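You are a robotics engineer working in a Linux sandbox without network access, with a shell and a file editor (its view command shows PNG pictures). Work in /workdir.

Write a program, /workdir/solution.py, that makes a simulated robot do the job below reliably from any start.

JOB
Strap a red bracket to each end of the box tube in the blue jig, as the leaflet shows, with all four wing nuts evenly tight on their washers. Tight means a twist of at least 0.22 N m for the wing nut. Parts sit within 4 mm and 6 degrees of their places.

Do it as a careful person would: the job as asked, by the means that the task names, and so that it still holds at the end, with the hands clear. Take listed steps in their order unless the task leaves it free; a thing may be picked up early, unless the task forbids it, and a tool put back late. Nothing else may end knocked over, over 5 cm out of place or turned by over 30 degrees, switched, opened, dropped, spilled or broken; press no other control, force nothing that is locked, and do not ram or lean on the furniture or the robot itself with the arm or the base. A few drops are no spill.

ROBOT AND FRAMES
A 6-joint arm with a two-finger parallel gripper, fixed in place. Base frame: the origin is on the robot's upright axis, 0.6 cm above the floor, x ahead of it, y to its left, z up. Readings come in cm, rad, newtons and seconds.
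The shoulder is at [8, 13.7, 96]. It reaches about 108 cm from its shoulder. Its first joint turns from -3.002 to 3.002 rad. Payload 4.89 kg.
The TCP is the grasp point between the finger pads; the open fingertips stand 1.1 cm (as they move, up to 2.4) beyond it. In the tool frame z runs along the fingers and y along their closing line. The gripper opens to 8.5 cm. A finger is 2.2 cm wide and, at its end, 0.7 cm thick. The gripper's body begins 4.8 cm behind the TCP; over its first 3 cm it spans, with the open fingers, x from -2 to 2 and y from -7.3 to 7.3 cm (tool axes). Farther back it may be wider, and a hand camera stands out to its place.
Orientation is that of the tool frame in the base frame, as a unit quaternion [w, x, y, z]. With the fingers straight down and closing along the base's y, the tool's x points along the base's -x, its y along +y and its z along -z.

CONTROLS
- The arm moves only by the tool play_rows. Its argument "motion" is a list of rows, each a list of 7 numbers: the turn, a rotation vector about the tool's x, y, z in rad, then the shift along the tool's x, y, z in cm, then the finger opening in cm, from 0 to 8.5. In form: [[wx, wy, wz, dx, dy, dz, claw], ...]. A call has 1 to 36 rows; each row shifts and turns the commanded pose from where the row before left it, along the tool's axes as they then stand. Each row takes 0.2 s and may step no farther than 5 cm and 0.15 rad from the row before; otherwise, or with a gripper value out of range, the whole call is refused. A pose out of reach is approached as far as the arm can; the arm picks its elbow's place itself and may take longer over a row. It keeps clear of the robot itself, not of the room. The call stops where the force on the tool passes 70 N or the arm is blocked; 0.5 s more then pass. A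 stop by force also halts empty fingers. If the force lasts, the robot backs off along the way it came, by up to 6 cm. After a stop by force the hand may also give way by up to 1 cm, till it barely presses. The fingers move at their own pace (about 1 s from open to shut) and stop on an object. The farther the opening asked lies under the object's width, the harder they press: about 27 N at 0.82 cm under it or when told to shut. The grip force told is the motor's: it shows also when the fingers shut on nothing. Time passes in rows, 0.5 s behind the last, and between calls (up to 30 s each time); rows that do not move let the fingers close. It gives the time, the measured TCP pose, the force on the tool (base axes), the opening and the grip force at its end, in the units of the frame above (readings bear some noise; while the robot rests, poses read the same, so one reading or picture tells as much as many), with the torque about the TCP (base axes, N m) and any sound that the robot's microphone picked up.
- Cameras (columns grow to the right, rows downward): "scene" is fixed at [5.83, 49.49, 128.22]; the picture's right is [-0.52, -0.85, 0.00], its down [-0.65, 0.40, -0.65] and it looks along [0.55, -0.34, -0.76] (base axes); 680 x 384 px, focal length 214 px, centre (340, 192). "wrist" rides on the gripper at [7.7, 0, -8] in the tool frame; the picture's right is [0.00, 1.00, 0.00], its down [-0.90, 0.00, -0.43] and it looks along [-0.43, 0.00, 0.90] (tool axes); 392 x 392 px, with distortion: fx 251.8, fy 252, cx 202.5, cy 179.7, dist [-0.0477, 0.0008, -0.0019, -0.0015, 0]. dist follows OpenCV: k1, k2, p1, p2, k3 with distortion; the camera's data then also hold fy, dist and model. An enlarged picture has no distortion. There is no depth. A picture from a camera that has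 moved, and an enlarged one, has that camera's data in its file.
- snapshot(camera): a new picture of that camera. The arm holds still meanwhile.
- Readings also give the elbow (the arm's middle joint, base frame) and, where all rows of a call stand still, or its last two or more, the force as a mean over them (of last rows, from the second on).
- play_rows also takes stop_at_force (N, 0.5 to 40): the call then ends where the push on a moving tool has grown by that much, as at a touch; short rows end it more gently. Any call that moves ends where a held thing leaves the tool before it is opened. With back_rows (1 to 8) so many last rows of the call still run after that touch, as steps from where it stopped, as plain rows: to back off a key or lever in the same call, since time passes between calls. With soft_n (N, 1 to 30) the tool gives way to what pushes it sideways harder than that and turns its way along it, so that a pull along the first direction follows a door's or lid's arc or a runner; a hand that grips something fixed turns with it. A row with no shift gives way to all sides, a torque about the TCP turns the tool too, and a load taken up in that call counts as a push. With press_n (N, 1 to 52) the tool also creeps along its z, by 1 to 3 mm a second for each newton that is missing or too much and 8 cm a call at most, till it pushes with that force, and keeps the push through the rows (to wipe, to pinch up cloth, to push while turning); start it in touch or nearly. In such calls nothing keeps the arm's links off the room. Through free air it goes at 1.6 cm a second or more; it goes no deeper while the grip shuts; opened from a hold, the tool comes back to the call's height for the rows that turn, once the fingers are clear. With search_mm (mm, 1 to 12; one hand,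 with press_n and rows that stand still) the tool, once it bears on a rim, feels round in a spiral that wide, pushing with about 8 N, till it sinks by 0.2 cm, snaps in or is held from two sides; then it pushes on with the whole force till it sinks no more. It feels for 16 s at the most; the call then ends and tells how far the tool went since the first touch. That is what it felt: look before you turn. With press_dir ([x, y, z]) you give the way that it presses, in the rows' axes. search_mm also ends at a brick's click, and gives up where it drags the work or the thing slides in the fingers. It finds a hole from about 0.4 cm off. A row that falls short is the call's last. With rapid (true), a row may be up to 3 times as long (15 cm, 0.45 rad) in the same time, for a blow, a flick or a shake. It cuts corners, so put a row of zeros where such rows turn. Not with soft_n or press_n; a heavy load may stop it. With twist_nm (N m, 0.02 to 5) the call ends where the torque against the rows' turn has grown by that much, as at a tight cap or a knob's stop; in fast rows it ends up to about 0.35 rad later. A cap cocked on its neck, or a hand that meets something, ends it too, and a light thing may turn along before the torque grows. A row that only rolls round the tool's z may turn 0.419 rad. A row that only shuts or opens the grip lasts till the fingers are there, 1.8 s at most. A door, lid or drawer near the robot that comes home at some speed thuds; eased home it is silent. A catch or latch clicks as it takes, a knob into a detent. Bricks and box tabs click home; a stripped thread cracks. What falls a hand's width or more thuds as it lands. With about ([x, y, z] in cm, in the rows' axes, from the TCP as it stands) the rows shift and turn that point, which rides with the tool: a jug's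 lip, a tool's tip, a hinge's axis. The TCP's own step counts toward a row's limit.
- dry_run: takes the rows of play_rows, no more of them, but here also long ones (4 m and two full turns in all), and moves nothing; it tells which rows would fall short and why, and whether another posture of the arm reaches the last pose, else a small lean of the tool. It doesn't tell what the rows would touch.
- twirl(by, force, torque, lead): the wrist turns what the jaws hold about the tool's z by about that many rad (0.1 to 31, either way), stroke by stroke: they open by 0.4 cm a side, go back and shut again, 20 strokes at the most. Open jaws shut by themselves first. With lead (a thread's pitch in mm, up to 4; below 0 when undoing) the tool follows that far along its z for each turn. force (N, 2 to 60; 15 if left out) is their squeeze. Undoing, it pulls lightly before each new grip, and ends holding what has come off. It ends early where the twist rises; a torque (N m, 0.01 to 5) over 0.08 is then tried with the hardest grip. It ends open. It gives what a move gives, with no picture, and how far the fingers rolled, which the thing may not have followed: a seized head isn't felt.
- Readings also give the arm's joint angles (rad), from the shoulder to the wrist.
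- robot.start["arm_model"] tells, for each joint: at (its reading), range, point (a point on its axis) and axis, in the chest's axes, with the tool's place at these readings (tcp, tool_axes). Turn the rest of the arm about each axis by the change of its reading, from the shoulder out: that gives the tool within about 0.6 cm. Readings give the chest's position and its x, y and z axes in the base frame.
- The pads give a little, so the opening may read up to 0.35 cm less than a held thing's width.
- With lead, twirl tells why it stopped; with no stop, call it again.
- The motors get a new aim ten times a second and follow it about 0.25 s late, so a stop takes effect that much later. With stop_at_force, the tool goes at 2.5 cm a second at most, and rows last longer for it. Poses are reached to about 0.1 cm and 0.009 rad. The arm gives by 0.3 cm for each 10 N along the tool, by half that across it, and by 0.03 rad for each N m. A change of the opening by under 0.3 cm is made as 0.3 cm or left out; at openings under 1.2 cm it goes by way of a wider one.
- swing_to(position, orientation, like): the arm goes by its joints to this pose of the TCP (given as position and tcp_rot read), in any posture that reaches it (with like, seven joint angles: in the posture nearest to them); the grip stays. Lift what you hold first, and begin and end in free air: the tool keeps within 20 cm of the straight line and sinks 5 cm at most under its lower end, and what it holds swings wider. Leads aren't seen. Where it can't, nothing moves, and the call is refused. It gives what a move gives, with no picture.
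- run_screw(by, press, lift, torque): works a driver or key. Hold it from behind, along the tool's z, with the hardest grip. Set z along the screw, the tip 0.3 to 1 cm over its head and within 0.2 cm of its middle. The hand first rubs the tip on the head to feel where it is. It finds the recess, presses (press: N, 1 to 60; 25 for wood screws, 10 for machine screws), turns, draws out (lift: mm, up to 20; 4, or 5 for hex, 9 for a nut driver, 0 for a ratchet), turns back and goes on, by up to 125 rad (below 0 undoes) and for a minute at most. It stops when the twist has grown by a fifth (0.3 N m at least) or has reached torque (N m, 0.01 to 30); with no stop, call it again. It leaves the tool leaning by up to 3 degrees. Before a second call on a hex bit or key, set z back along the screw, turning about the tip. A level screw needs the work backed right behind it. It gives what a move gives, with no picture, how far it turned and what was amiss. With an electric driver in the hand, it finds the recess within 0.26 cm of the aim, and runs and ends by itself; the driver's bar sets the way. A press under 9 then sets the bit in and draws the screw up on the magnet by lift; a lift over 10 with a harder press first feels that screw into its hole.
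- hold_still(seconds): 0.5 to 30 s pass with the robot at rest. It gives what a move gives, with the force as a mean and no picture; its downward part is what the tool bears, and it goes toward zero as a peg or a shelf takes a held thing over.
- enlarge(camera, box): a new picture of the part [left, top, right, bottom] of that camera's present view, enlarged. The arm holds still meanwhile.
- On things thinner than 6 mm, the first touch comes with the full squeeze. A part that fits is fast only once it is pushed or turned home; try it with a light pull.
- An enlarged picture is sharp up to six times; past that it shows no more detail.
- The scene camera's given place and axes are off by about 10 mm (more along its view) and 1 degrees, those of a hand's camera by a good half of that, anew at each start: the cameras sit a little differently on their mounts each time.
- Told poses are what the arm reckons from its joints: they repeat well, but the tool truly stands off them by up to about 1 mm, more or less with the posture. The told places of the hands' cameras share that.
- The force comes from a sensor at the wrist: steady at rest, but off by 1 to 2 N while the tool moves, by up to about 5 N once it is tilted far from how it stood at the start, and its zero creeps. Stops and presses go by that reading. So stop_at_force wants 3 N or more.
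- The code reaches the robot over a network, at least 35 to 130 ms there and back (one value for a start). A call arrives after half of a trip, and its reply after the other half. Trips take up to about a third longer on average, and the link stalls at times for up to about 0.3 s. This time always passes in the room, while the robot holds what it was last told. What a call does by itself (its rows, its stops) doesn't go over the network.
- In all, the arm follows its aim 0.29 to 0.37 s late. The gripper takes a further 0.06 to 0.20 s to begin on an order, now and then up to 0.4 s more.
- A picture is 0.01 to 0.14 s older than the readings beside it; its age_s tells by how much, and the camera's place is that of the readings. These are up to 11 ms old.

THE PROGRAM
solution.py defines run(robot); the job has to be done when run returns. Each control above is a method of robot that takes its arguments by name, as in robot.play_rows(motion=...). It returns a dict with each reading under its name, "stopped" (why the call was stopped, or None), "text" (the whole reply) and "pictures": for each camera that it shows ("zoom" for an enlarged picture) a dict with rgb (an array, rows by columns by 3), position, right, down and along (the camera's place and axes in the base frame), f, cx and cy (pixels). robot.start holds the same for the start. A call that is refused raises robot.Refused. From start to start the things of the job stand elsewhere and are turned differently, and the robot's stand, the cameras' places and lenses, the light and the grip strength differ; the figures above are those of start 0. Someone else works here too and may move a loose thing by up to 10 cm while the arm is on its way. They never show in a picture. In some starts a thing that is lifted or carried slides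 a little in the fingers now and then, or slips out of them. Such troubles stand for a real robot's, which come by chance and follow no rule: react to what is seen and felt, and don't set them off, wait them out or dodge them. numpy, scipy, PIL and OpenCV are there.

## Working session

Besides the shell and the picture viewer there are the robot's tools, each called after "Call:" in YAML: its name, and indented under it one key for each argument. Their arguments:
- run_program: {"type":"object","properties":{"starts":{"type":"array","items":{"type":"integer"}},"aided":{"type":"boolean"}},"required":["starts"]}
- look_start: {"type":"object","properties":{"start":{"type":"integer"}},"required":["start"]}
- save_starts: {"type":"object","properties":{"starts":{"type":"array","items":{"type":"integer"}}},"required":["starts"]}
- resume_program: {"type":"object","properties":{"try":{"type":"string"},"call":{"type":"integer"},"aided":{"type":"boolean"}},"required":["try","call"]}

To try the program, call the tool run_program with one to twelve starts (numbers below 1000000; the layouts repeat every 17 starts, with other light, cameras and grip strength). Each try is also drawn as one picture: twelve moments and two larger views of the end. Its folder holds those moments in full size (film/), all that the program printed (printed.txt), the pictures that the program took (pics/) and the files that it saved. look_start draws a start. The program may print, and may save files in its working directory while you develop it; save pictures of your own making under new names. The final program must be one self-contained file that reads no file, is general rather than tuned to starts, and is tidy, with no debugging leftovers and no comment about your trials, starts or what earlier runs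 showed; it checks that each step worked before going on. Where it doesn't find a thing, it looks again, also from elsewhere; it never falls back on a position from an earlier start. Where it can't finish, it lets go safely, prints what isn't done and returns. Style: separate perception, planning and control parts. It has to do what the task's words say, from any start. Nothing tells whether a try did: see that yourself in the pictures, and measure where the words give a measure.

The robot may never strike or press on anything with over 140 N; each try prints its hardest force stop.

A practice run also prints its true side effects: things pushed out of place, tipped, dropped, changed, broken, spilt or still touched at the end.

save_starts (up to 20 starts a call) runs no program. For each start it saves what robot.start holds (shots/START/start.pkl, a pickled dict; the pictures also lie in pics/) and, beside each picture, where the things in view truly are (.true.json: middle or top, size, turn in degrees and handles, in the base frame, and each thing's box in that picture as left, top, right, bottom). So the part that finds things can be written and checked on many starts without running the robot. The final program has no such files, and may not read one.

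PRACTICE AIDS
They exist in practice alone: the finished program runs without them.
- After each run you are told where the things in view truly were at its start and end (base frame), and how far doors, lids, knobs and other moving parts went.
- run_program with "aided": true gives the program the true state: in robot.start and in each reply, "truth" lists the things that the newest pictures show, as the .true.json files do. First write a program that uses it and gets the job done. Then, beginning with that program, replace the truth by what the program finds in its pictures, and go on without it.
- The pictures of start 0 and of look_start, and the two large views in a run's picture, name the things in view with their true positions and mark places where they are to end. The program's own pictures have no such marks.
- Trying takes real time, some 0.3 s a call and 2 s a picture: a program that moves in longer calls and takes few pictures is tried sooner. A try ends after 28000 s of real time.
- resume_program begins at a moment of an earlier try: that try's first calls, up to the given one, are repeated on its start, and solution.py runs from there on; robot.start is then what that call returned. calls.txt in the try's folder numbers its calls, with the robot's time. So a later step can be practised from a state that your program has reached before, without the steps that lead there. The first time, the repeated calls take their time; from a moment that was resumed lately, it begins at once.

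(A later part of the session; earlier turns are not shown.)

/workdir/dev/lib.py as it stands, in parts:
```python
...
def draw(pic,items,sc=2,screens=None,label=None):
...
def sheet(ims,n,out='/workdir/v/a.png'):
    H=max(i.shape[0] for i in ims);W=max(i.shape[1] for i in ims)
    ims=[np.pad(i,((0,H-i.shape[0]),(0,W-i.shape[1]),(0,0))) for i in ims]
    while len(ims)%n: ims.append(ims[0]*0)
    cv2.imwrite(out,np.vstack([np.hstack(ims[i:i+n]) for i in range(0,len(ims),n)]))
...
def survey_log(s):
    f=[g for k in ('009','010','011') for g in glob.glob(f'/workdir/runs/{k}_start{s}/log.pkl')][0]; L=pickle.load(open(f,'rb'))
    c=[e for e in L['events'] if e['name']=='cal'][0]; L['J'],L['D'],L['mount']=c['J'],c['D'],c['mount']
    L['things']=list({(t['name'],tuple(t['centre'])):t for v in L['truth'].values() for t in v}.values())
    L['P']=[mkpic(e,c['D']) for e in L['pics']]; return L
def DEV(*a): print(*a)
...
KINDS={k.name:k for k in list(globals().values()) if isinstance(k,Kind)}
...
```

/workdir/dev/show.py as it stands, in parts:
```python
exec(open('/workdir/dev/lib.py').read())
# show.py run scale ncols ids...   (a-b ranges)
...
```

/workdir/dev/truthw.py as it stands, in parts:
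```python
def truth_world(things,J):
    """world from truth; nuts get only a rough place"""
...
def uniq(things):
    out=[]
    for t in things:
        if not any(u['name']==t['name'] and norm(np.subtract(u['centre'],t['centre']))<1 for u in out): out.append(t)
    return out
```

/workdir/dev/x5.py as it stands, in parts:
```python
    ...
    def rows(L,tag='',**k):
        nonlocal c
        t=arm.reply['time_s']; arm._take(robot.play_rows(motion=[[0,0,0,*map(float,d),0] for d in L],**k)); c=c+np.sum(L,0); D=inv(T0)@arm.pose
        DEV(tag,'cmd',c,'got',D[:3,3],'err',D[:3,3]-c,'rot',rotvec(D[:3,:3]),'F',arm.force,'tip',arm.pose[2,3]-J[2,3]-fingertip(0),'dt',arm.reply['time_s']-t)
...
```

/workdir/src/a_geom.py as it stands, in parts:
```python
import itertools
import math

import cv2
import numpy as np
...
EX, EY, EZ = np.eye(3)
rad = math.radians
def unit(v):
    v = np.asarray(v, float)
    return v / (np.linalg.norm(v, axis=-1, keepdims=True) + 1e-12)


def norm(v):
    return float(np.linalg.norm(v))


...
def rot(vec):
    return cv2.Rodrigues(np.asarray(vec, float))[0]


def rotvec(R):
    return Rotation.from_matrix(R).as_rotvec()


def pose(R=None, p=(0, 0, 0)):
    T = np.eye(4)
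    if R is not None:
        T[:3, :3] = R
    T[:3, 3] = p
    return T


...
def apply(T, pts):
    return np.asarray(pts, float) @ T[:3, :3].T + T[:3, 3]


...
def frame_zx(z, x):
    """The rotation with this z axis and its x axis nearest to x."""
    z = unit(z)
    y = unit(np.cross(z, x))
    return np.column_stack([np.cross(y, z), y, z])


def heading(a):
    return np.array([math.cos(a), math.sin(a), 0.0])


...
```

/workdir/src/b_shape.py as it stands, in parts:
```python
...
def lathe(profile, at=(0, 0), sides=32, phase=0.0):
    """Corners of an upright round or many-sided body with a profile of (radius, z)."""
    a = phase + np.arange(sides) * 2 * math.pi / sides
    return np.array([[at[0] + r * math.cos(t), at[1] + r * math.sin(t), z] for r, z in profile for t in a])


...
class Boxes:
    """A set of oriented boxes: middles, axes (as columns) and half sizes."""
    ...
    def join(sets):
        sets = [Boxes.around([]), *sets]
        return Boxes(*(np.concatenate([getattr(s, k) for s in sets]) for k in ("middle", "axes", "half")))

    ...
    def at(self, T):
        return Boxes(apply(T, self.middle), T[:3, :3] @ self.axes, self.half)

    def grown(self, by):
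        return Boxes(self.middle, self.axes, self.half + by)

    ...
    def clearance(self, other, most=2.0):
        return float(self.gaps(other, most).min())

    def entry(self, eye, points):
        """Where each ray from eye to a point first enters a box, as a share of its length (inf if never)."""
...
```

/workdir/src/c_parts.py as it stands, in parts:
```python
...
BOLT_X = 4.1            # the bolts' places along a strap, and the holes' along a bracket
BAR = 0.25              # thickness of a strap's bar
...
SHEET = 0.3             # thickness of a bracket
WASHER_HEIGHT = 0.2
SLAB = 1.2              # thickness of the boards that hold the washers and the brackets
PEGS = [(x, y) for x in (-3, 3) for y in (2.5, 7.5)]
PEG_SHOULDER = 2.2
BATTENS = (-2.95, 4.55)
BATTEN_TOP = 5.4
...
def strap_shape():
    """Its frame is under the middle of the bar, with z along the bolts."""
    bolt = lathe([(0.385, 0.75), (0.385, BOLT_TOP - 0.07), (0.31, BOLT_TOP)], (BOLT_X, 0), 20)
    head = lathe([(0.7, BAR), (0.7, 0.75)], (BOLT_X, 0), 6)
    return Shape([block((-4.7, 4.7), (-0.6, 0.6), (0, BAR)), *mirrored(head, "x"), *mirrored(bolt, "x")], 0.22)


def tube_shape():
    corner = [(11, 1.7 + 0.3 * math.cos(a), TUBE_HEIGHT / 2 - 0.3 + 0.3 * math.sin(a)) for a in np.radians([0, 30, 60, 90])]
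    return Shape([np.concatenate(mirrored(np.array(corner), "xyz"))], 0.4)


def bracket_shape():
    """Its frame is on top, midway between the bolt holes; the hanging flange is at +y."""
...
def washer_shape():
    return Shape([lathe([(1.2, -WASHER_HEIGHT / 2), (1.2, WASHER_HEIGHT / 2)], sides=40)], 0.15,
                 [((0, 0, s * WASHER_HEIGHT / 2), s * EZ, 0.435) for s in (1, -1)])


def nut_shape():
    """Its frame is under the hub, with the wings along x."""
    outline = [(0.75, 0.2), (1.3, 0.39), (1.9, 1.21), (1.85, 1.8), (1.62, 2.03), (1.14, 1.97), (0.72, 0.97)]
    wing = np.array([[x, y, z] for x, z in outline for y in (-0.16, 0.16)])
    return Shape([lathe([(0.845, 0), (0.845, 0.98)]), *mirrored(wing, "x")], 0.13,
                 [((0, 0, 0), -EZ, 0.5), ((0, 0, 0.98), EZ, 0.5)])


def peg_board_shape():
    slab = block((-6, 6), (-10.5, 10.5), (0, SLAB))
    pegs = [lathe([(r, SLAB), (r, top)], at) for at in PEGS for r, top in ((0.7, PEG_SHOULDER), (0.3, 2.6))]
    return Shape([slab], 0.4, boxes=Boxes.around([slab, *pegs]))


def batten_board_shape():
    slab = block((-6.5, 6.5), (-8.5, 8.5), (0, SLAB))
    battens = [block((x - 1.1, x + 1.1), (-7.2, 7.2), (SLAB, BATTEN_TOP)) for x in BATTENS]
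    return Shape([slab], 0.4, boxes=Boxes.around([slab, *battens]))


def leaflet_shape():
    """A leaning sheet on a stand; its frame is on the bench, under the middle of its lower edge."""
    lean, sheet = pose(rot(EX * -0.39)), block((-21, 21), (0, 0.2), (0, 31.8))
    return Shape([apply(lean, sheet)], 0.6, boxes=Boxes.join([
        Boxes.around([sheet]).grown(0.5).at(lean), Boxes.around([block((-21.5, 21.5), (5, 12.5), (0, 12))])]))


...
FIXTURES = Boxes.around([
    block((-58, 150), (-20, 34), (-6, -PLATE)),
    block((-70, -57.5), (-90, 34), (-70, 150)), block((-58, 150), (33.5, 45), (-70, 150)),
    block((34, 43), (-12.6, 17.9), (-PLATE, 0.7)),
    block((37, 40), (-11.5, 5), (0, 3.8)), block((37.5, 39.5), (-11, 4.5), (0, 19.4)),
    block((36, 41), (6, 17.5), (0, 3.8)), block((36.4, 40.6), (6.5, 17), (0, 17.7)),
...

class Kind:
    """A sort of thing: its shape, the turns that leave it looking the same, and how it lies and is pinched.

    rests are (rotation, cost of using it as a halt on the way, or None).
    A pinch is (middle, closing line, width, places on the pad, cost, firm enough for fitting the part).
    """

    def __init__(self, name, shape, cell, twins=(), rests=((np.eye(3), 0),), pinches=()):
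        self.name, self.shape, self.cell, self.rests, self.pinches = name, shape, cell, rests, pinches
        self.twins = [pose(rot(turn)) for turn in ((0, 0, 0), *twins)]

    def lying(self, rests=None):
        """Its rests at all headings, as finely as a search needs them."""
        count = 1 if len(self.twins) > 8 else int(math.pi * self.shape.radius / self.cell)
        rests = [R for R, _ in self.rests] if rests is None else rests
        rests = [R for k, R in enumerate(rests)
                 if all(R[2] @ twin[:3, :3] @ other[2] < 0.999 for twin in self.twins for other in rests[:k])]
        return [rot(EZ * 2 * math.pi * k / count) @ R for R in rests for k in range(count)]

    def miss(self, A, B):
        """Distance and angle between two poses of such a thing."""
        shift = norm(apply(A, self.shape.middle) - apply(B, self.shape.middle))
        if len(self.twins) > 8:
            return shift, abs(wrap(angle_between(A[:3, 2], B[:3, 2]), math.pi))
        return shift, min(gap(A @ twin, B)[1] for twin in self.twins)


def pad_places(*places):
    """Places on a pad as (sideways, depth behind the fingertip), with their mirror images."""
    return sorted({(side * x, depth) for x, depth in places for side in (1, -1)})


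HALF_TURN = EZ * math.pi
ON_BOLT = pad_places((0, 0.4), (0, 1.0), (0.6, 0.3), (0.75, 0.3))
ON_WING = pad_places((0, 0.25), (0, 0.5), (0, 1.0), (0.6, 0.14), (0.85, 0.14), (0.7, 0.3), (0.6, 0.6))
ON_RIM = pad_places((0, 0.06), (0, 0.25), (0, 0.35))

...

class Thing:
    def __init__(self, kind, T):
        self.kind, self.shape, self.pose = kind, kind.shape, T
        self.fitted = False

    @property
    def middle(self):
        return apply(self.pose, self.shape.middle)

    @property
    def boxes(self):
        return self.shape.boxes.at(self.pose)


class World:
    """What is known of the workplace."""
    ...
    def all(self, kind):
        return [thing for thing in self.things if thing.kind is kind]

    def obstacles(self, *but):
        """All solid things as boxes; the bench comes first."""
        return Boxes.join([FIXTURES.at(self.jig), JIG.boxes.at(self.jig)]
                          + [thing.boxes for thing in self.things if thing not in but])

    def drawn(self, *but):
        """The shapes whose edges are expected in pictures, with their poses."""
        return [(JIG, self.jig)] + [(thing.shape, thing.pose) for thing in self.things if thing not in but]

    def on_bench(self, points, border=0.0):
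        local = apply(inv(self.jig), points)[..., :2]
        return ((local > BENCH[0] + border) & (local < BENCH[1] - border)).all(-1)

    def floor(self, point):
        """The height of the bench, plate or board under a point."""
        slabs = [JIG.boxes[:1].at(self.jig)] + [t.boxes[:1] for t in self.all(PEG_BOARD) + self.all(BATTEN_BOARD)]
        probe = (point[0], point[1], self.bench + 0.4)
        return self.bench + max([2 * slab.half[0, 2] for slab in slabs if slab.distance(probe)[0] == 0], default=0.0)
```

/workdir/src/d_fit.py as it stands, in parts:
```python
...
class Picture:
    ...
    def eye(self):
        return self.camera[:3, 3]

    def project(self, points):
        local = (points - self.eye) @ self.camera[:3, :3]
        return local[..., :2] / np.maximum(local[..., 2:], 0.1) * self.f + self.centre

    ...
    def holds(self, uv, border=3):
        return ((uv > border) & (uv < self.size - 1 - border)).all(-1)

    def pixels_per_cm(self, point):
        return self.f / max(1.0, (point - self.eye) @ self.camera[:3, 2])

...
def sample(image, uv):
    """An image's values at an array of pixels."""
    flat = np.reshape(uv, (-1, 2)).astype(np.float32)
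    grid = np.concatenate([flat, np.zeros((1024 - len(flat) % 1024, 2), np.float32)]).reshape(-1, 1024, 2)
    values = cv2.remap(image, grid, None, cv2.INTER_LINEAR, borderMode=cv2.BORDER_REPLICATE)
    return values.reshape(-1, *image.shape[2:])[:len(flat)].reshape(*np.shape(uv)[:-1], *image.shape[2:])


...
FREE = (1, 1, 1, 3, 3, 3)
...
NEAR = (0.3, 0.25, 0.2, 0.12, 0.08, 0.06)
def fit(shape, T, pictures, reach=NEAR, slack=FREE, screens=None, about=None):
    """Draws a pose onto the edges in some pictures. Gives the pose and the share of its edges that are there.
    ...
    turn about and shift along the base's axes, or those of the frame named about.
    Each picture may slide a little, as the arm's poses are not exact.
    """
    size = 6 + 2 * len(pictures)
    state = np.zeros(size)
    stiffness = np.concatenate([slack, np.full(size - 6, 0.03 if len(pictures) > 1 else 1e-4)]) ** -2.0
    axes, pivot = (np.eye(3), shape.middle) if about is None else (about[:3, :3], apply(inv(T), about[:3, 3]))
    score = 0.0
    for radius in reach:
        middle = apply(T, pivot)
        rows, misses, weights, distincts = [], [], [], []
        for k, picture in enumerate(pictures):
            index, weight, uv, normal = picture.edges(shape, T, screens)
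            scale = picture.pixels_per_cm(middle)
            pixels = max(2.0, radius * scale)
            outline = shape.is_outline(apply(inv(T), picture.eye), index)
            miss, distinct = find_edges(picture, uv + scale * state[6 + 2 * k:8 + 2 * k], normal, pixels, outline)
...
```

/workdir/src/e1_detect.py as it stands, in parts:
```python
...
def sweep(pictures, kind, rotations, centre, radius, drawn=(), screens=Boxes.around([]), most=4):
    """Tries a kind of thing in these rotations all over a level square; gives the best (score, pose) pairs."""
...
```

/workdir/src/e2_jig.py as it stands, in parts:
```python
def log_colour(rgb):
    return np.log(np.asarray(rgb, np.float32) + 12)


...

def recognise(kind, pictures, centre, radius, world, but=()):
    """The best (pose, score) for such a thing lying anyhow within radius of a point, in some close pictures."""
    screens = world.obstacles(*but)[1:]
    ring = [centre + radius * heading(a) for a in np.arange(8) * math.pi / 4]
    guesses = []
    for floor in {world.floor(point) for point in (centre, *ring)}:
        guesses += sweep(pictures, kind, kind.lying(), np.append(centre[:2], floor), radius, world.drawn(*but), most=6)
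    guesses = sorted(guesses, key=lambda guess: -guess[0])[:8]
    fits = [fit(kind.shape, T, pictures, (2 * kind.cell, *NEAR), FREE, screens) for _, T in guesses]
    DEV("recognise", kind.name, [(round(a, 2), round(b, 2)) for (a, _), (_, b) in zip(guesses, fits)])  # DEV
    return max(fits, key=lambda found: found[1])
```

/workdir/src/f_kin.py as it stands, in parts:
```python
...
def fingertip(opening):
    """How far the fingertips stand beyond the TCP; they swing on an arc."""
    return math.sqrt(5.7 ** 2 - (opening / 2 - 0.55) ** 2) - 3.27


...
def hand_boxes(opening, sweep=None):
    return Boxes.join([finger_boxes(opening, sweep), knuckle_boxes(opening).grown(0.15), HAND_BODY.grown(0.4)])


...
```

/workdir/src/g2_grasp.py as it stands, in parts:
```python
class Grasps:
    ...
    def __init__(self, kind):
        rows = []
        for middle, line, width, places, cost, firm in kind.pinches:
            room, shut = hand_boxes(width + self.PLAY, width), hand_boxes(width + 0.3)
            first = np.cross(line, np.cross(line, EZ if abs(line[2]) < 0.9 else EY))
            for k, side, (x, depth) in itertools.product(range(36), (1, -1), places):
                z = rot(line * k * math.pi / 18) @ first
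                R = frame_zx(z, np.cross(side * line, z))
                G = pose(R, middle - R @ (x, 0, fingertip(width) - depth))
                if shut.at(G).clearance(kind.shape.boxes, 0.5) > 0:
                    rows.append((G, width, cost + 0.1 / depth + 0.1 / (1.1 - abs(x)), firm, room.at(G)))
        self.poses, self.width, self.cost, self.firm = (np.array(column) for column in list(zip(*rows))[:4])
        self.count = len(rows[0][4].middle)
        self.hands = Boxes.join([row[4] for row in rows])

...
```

View /workdir/v/a.png

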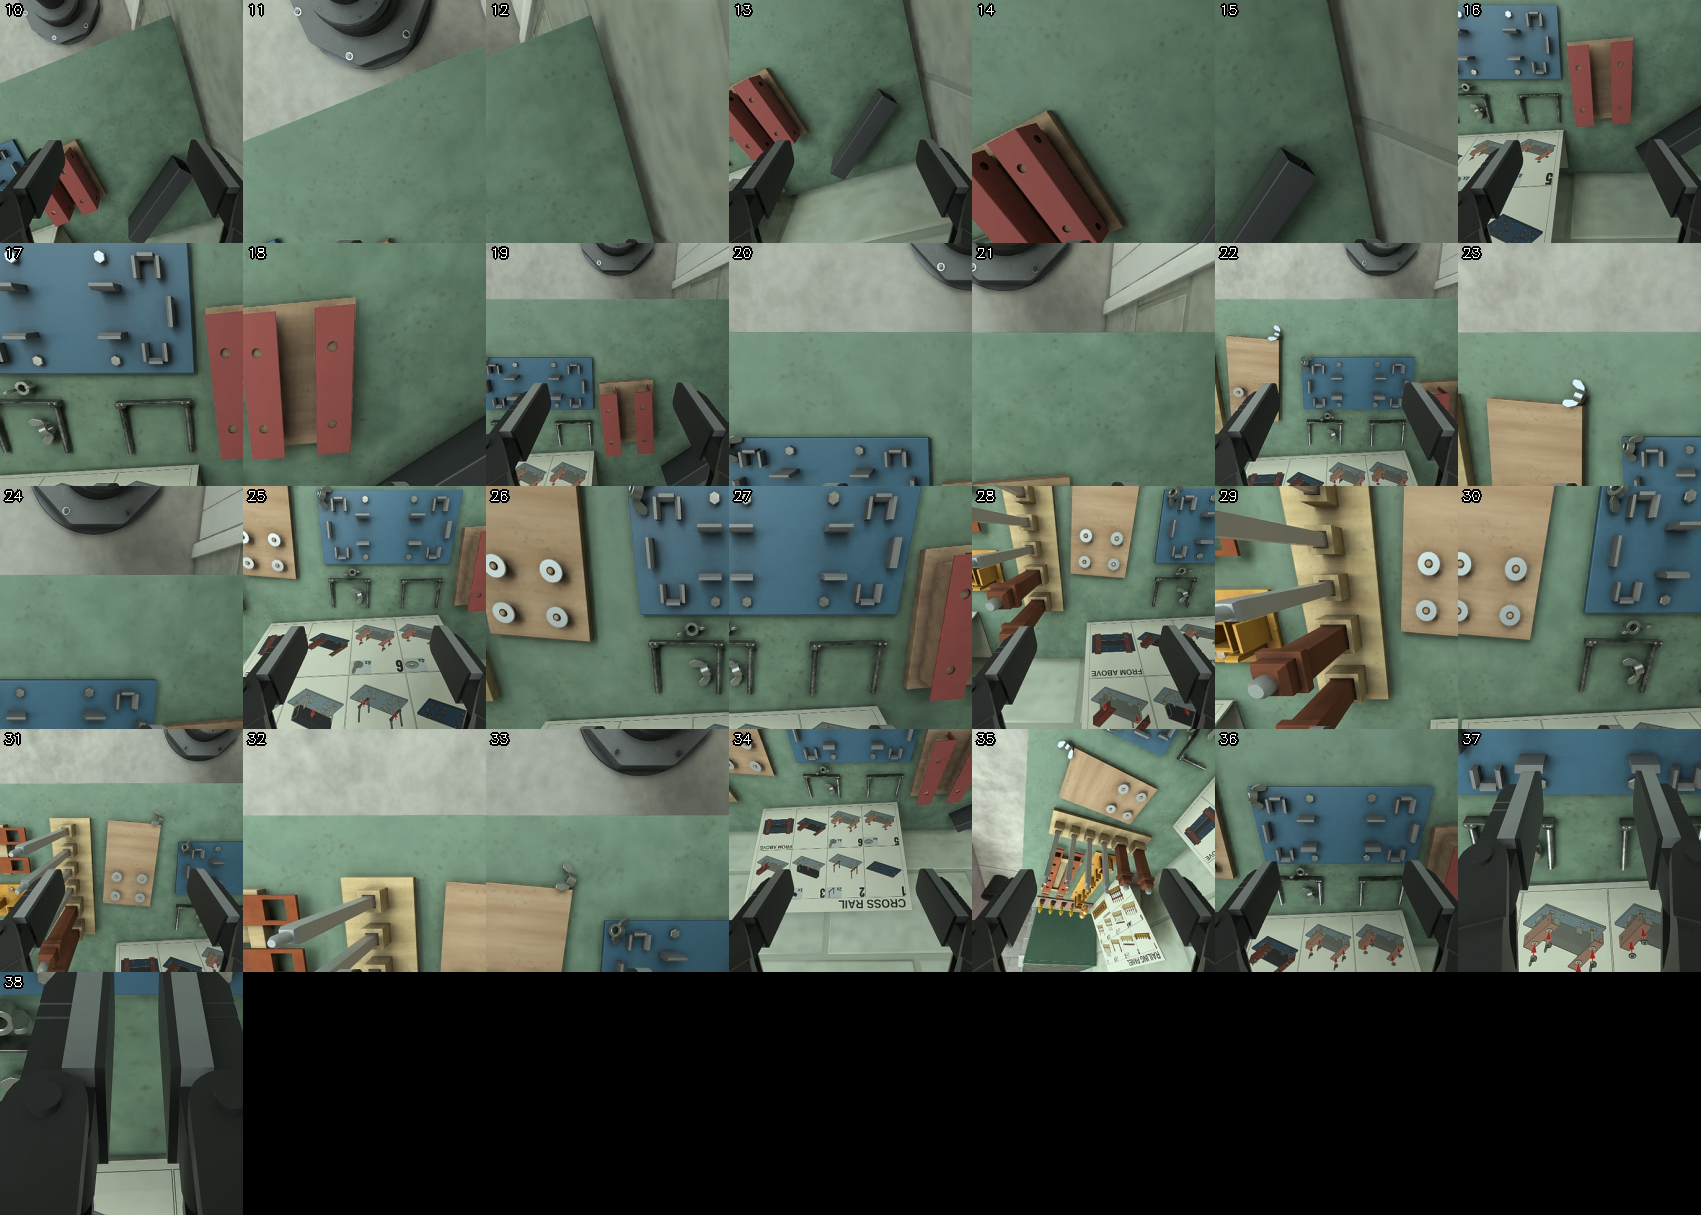

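```bash
cd /workdir && python - <<'E'
p='src/c_parts.py'; s=open(p).read()
a=s.index('class Kind:'); b=s.index('    def miss(self')
s=s[:a]+'''@dataclass
class Pinch:
    """A place for the fingers on a part."""
    middle: tuple
    line: np.ndarray                # the closing line
    width: float
    places: list                    # where on the pads the middle may be
    cost: float = 0.0
    firm: bool = True               # whether it is exact enough for fitting the part
    second: np.ndarray = None       # from the middle to another contact that the pads must cover
    approach: np.ndarray = None     # the only way that the fingers may point


class Kind:
    """A sort of thing: its shape, the turns that leave it looking the same, and how it lies and is pinched.

    cell is the grain (cm) of a search for it, and sure the score of a fit that can be trusted.
    rests are (rotation, cost of using it as a halt on the way, or None).
    perch is the height above the bench at which it is kept on its board, if any.
    """

    def __init__(self, name, shape, cell, sure, twins=(), rests=((np.eye(3), 0),), pinches=(), perch=None):
        self.name, self.shape, self.cell, self.sure = name, shape, cell, sure
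        self.rests, self.pinches, self.perch = rests, pinches, perch
        self.twins = [pose(rot(turn)) for turn in ((0, 0, 0), *twins)]
        self.round = len(twins) > 8

    def lying(self, rests=None):
        """Its rests, or the given ones, at all headings that look different, as finely as a search needs them."""
        rests = [R for R, _ in self.rests] if rests is None else rests
        count, rotations = int(math.pi * self.shape.radius / self.cell), []
        for k, R in enumerate(rests):
            alike = [sum(R[2] @ twin[:3, :3] @ other[2] > 0.999 for twin in self.twins) for other in rests[:k + 1]]
            if not any(alike[:-1]):
                turns = np.linspace(0, 2 * math.pi / alike[-1], 1 if self.round else count // alike[-1], endpoint=False)
                rotations += [rot(EZ * turn) @ R for turn in turns]
        return rotations

'''+s[b:]
s=s.replace("if len(self.twins) > 8:\n            return shift","if self.round:\n            return shift")
a=s.index('ON_RIM ='); b=s.index('class Thing:')
s=s[:a]+'''ON_RIM = pad_places((0, 0.06), (0, 0.25), (0, 0.42))

STRAP = Kind("strap", strap_shape(), 0.3, 0.42, [HALF_TURN],
             [(rot(EX * rad(92)), 0), (rot(EX * rad(-92)), 0), (np.eye(3), 1.5)],
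             [Pinch((s * BOLT_X, 0, z), EX, 0.78, ON_BOLT, 0.1 * abs(z - 4)) for s in (1, -1) for z in (2.8, 4.4, 6.0)]
             + [Pinch((s * BOLT_X, 0, 6.0), EY, 0.78, [(0, 1.0)], 0.3) for s in (1, -1)]
             + [Pinch((0, 0, BAR / 2), EZ, BAR, [(0, 0.45)], firm=False)])
TUBE = Kind("tube", tube_shape(), 0.5, 0.52, np.eye(3) * math.pi,
            [(rot(EX * k * math.pi / 2), 0) for k in range(4)],
            [Pinch((0, 0, z), EY, 4.0, [(0, 1.5)], 0.1 * (z == 0)) for z in (-1.2, 0, 1.2)]
            + [Pinch((0, y, 0), EZ, 6.0, [(0, 1.2)], 0.3, False) for y in (-0.6, 0.6)])
BRACKET = Kind("bracket", bracket_shape(), 0.4, 0.55, [],
               [(rot(EX * math.pi), 0), (rot(EX * -math.pi / 2), 0), (rot(EX * math.pi / 4), None)],
               [Pinch((s * 3.5, 0.25, -0.15), EY, 3.8, [(0, 1.4)]) for s in (1, -1)], perch=BATTEN_TOP + SHEET - 3.8)
WASHER = Kind("washer", washer_shape(), 0.15, 0.6,
              [rotvec(rot(EZ * k * math.pi / 6) @ rot(EX * flip)) for k in range(12) for flip in (0, math.pi)][1:],
              pinches=[Pinch((0, 0, 0), heading(k * math.pi / 6), 2.4, ON_RIM) for k in range(6)], perch=PEG_SHOULDER)
NUT = Kind("wing nut", nut_shape(), 0.2, 0.5, [HALF_TURN],
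           [(np.eye(3), 0), (rot(EX * rad(123)), 0), (rot(EX * rad(-123)), 0), (rot(EX * math.pi), None)]
           + [(rot(EY * roll) @ rot(EX * side * math.pi / 2), 0.3) for roll in (0.33, -0.33) for side in (1, -1)],
           [Pinch((0, 0, 0.55), EY, HUB, [(0, 0.25)], approach=-EZ),
            Pinch((0, 0, 0.5), EY, HUB, pad_places((0, 0.3), (0.5, 0.3)), 0.3, False),
            Pinch((0, 0, 1.35), EX, 3.8, ON_WING, firm=False),
            Pinch((0, 0, 1.0), EZ, 2.0, pad_places((0, 0.7), (0, 0.4)), 1.0, False)]
           + [Pinch(1.35 * EZ - apart / 2, heading(skew), 3.7, ON_WING, 0.2, False, apart)
              for skew in (0.33, -0.33) for s in (1, -1) for apart in [s * 1.23 * heading(skew + math.pi / 2)]])
PEG_BOARD = Kind("peg board", peg_board_shape(), 0.5, 0.45)
BATTEN_BOARD = Kind("batten board", batten_board_shape(), 0.5, 0.45)
LEAFLET = Kind("leaflet", leaflet_shape(), 0.8, 0.45)


'''+s[b:]
s=s.replace("WASHER_HEIGHT = 0.2\n","WASHER_HEIGHT = 0.2\nHUB = 1.69              # width of a wing nut's hub\nLEAD = 0.125 / (2 * math.pi)    # how far a nut goes along its bolt for each radian\n")
s=s.replace("lathe([(0.845, 0), (0.845, 0.98)])","lathe([(HUB / 2, 0), (HUB / 2, 0.98)])")
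open(p,'w').write(s)
p='src/a_geom.py'; s=open(p).read(); s=s.replace("import math\n","import math\nfrom dataclasses import dataclass\n"); open(p,'w').write(s)
p='src/g2_grasp.py'; s=open(p).read()
a=s.index("        for middle, line, width"); b=s.index("        self.poses, self.width")
s=s[:a]+'''        for pinch in kind.pinches:
            line, width = pinch.line, pinch.width
            room, shut = hand_boxes(width + self.PLAY, width), hand_boxes(width + 0.3)
            first = np.cross(line, np.cross(line, EZ if abs(line[2]) < 0.9 else EY))
            ways = [rot(line * k * math.pi / 18) @ first for k in range(36)] if pinch.approach is None else [pinch.approach]
            for z, side, (x, depth) in itertools.product(ways, (1, -1), pinch.places):
                R = frame_zx(z, np.cross(side * line, z))
                G = pose(R, pinch.middle - R @ (x, 0, fingertip(width) - depth))
                covered = pinch.second is None or (pinch.second @ z < 0 and abs(x + pinch.second @ R[:, 0]) < 0.9)
                if covered and shut.at(G).clearance(kind.shape.boxes, 0.5) > -0.1 * (pinch.second is not None):
                    rows.append((G, width, pinch.cost + 0.1 / depth + 0.1 / (1.1 - abs(x)), pinch.firm, room.at(G)))
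'''+s[b:]
open(p,'w').write(s)
p='src/e2_jig.py'; s=open(p).read()
a=s.index("def recognise"); s=s[:a]; open(p,'w').write(s)
E
cat > src/e3_search.py <<'E'
def best_views(pictures, points, screens, count):
    """The pictures that show these points best, from different sides."""
    merits = []
    for picture in pictures:
        inside = points[picture.holds(picture.project(points))]
        shown = np.sum(Boxes.join([picture.hand, screens]).entry(picture.eye, inside) > 0.99) if len(inside) else 0
        steep = unit(picture.eye - points.mean(0))[2]
        merits.append((shown / len(points)) ** 2 * steep ** 2 * min(picture.pixels_per_cm(points.mean(0)), 16) ** 0.5)
    merits, chosen = np.array(merits), []
    sides = unit([picture.eye - points.mean(0) for picture in pictures])
    while len(chosen) < count and merits.max(initial=0) > 0.05:
        best = merits.argmax()
        chosen.append(pictures[best])
        merits *= np.where(sides @ sides[best] > 0.97, 0.5, 1)
        merits[best] = 0
    return chosen


def square(centre, radius, count=5):
    ticks = np.linspace(-radius, radius, count)
    return centre + np.array([(x, y, 0) for x in ticks for y in ticks])


def guess(kind, pictures, centre, radius, world, but=(), most=4):
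    """Rough (score, pose) pairs for such a thing lying, or kept on its board, in a square round a point."""
    levels = [(floor, kind.lying()) for floor in {world.floor(point) for point in square(centre, radius)}]
    if kind.perch:
        levels.append((world.bench + kind.perch, kind.lying([np.eye(3)])))
    return [found for floor, rotations in levels
            for found in sweep(pictures, kind, rotations, np.append(centre[:2], floor), radius,
                               world.drawn(*but), FIXTURES[1:].at(world.jig), most)]


def recognise(kind, pictures, centre, radius, world, but=()):
    """The best (pose, score) for such a thing lying anyhow within radius of a point, in some close pictures."""
    screens = world.obstacles(*but)[1:]
    guesses = sorted(guess(kind, pictures, centre, radius, world, but, 6), key=lambda found: -found[0])[:8]
    fits = [fit(kind.shape, T, pictures, (2 * kind.cell, *NEAR), FREE, screens) for _, T in guesses]
    DEV("recognise", kind.name, [(round(a, 2), round(b, 2)) for (a, _), (_, b) in zip(guesses, fits)])  # DEV
    return max(fits, key=lambda found: found[1], default=(None, 0.0))


def scan(kind, pictures, world, tile=9.0, most=14):
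    """Where on the bench the pictures show such a thing that is not yet known: (pose, score), the likeliest first."""
    fixtures, screens, guesses = FIXTURES[1:].at(world.jig), world.obstacles()[1:], []
    for centre in square(world.jig[:3, 3], 8 * tile, 9):
        points = square(centre, tile)
        points = points[world.on_bench(points, 1.0)]
        views = best_views(pictures, points, fixtures, 3) if len(points) else []
        guesses += guess(kind, views, centre, tile, world) if views else []
    found = []
    for rough, T in sorted(guesses, key=lambda entry: -entry[0]):
        if len(found) < most and world.on_bench(apply(T, kind.shape.middle), 0.5):
            views = best_views(pictures, apply(T, kind.shape.points[::9]), screens, 4)
            found.append((*fit(kind.shape, T, views, (2 * kind.cell, *NEAR), FREE, screens), rough))
    return sorted(found, key=lambda entry: -entry[1] - entry[2])


E
cat > dev/t_scan.py <<'E'
exec(open('/workdir/dev/lib.py').read())
cv2.setNumThreads(1)
names=sys.argv[1].split(',')
ORDER=[LEAFLET,TUBE,BRACKET,BATTEN_BOARD,PEG_BOARD,STRAP,WASHER,NUT]
for s in map(int,sys.argv[2:]):
    L=survey_log(s); J=L['J']; TW=truth_world(uniq(L['things']),J); P=L['P'][:35]
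    for n in names:
        K=KINDS[n]; W=World(J); W.things=[t for t in TW.things if ORDER.index(t.kind)<ORDER.index(K)]; t=time.time()
        F=scan(K,P,W); out=[]; seen=[]
        for T,sc,r in F:
            m=apply(T,K.shape.middle)
            if any(norm(m-x)<min(3,K.shape.radius) for x in seen): continue
            seen.append(m); d=min(norm(m-t.middle) for t in TW.all(K))
            out.append(f"{'*' if d<.6 else ''}{sc:.2f}/{r:.2f}"+(f'({d:.1f})' if .25<d<4 else ''))
        print(s,n,f'{time.time()-t:.0f}s',' '.join(out[:len(TW.all(K))+3]),flush=True)
E
export OMP_NUM_THREADS=1; (python dev/t_scan.py "tube,bracket,batten board,peg board,strap,washer,wing nut" 11 & python dev/t_scan.py "tube,bracket,batten board,peg board,strap,washer,wing nut" 0; wait)
```

```text
11 tube 9s 0.54/0.42 0.41/0.38 0.25/0.44 0.24/0.43
0 tube 11s *0.70/0.45 0.50/0.51 0.43/0.55 0.48/0.45(3.4)
11 bracket 30s *0.71/0.61 *0.79/0.53 0.32/0.50(3.7) 0.34/0.47 0.32/0.46
11 batten board 8s *0.67/0.57(0.3) 0.50/0.54 0.31/0.54 0.23/0.56
0 bracket 36s *0.78/0.70 *0.80/0.65 0.64/0.53
0 batten board 10s *0.66/0.51(0.3) 0.47/0.53 0.33/0.34 0.31/0.33
11 peg board 11s *0.80/0.72 0.30/0.55 0.29/0.49
0 peg board 13s *0.79/0.67(0.4) 0.43/0.43 0.37/0.38
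11 strap 17s *0.57/0.40 *0.52/0.40 0.43/0.29 0.32/0.35(3.7) 0.38/0.29
0 strap 19s 0.23/0.47 0.13/0.49 0.19/0.28 0.19/0.26 0.17/0.25Traceback (most recent call last):
  File "/workdir/dev/t_scan.py", line 9, in <module>
    F=scan(K,P,W); out=[]; seen=[]
  File "/workdir/src/e3_search.py", line 55, in scan
    found.append((*fit(kind.shape, T, views, (2 * kind.cell, *NEAR), FREE, screens), rough))
                   ~~~^^^^^^^^^^^^^^^^^^^^^^^^^^^^^^^^^^^^^^^^^^^^^^^^^^^^^^^^^^^^^
  File "/workdir/src/d_fit.py", line 157, in fit
    J, miss, weight, distinct = map(np.concatenate, (rows, misses, weights, distincts))
    ^^^^^^^^^^^^^^^^^^^^^^^^^
ValueError: need at least one array to concatenate
Traceback (most recent call last):
  File "/workdir/dev/t_scan.py", line 9, in <module>
    F=scan(K,P,W); out=[]; seen=[]
  File "/workdir/src/e3_search.py", line 55, in scan
    found.append((*fit(kind.shape, T, views, (2 * kind.cell, *NEAR), FREE, screens), rough))
                   ~~~^^^^^^^^^^^^^^^^^^^^^^^^^^^^^^^^^^^^^^^^^^^^^^^^^^^^^^^^^^^^^
  File "/workdir/src/d_fit.py", line 157, in fit
    J, miss, weight, distinct = map(np.concatenate, (rows, misses, weights, distincts))
    ^^^^^^^^^^^^^^^^^^^^^^^^^
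ValueError: need at least one array to concatenate
```

```bash
cd /workdir && sed -i 's/^    for radius in reach:$/    for radius in reach if pictures else ():/' src/d_fit.py && cat > /tmp/t.py <<'E'
exec(open('/workdir/dev/lib.py').read())
ims=[]
for s,K in ((11,TUBE),(0,STRAP)):
    L=survey_log(s); J=L['J']; TW=truth_world(uniq(L['things']),J); P=L['P'][:35]
    th=TW.all(K)[0]; C=square(J[:3,3],72,9); c=C[np.abs(C-th.middle)[:,:2].max(1).argmin()]; pts=square(c,9); pts=pts[TW.on_bench(pts,1)]
    V=best_views(P,pts,FIXTURES[1:].at(J),3); print(th.middle-c,[P.index(v) for v in V])
    W=World(J); W.things=[t for t in TW.things if t.kind is LEAFLET]
    G=guess(K,V,c,9,W); print([(round(a,2),K.miss(T,th.pose)) for a,T in G])
    g=max(G,key=lambda g:g[0])[1]
    ims+=[draw(v,[(K.shape,th.pose),(K.shape,g)],1.3) for v in V]
sheet(ims,3)
E
python /tmp/t.py
```

```text
[1.199 5.702 2.2  ] [13, 16, 10]
[(0.36, (16.92068935233162, 0.9599310885968811)), (0.33, (16.533543058011634, 1.7856574857530723)), (0.25, (15.5869181972998, 1.2217304763960308)), (0.24, (16.533543058011634, 1.996735157635192))]
[ 7.385 -3.491 -0.289] [15, 26, 13]
[(0.3, (15.315131908745093, 3.07179675347191)), (0.27, (14.930157317982829, 2.894431511129951)), (0.23, (16.50568512763442, 3.07179675347191)), (0.23, (16.50568512763442, 1.2729643350836062)), (0.31, (15.930331241296805, 3.07179675347191)), (0.29, (15.244365896202556, 2.894431511129951)), (0.25, (16.52506101448984, 1.2729643350836062)), (0.23, (14.89043207840387, 2.9833870020380484))]
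```

View /workdir/v/a.png

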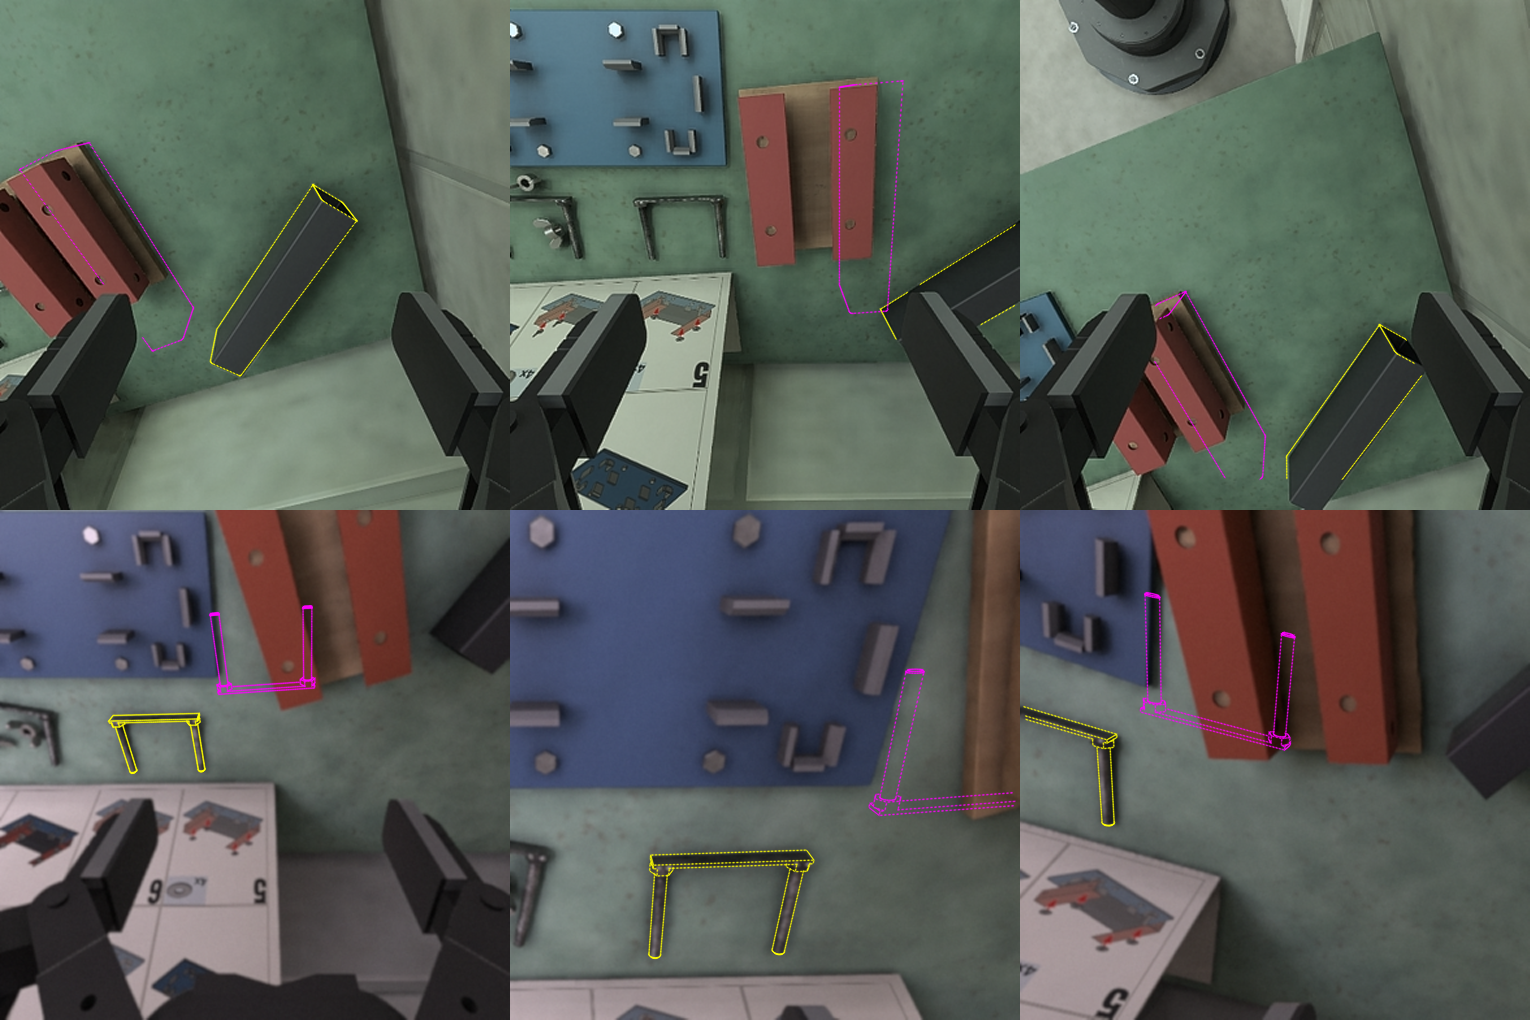

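```bash
cd /workdir && cat > /tmp/t.py <<'E'
exec(open('/workdir/dev/lib.py').read())
import collections
R=collections.defaultdict(list)
for s in range(17):
    L=survey_log(s); J=L['J']; W=truth_world(uniq(L['things']),J); P=[L['P'][i] for i in range(10,34,3)]
    for p in P:
        c=cv2.GaussianBlur(log_colour(p.rgb),(0,0),0.8)
        g=square(apply(J,(-12,7,-.8)),48,25); g=g[W.on_bench(g,1)]; uv=p.project(g); ok=p.holds(uv)&(p.hand.entry(p.eye,g)>1)
        ref=np.median(sample(c,uv[ok]),0)
        def add(n,pts,th=None):
            uv=p.project(pts); ok=p.holds(uv)&(Boxes.join([p.hand.grown(.3),W.obstacles(th)[1:].grown(.2 if th is None else 0)]).entry(p.eye,pts)>.99)
            if ok.any():
                d=sample(c,uv[ok])-ref; R[n]+=list(np.column_stack([d.mean(1),d[:,0]-d[:,1],d[:,1]-d[:,2]]))
        add('bench',g+.01*EZ)
        for t in W.things:
            pts={'tube':[(x,0,3) for x in (-8,0,8)],'bracket':[(x,0,0) for x in (-6,0,6)],'strap':[(x,0,z) for x in (4.1,-4.1) for z in (2,4,6)],'peg board':[(x,y,1.2) for x in (-5,0,5) for y in (-8,0)],'batten board':[(x,y,1.2) for x in (-6,1) for y in (-8,0,8)],'washer':[(.8,0,.1),(-.8,0,.1)],'leaflet':[(x,.38*z,.925*z) for x in (-20,0,20) for z in (1,5,12)]}.get(t.kind.name)
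            if pts: add(t.kind.name,apply(t.pose,pts),t)
for n,v in R.items(): print(n,len(v),*[np.percentile(np.array(v)[:,k],[2,15,50,85,98]).round(2) for k in range(3)])
E
python /tmp/t.py
```

```text
bench 7215 [-0.48 -0.13  0.04  0.22  0.4 ] [-0.11 -0.07 -0.03 -0.01  0.02] [-0.06 -0.02  0.02  0.07  0.12]
tube 105 [-0.82 -0.71 -0.59 -0.47 -0.34] [0.01 0.03 0.08 0.12 0.15] [-0.18 -0.16 -0.12 -0.08 -0.04]
bracket 283 [-0.49 -0.36 -0.21 -0.03  0.1 ] [0.49 0.57 0.65 0.71 0.74] [-0.14 -0.09  0.05  0.18  0.27]
batten board 229 [-0.93 -0.67 -0.21  0.2   0.42] [0.14 0.19 0.23 0.29 0.45] [0.05 0.11 0.19 0.26 0.34]
strap 728 [-0.82 -0.61 -0.33 -0.03  0.24] [-0.01  0.03  0.06  0.11  0.14] [-0.12 -0.07 -0.02  0.03  0.08]
leaflet 227 [-0.29  0.06  0.28  0.45  0.58] [0.02 0.05 0.09 0.13 0.15] [-0.14 -0.07 -0.02  0.04  0.11]
peg board 282 [0.01 0.14 0.28 0.42 0.53] [0.12 0.19 0.23 0.26 0.31] [0.04 0.09 0.16 0.22 0.33]
washer 387 [-0.05  0.07  0.31  0.54  0.76] [0.04 0.07 0.1  0.13 0.16] [-0.19 -0.15 -0.09 -0.03  0.03]
```

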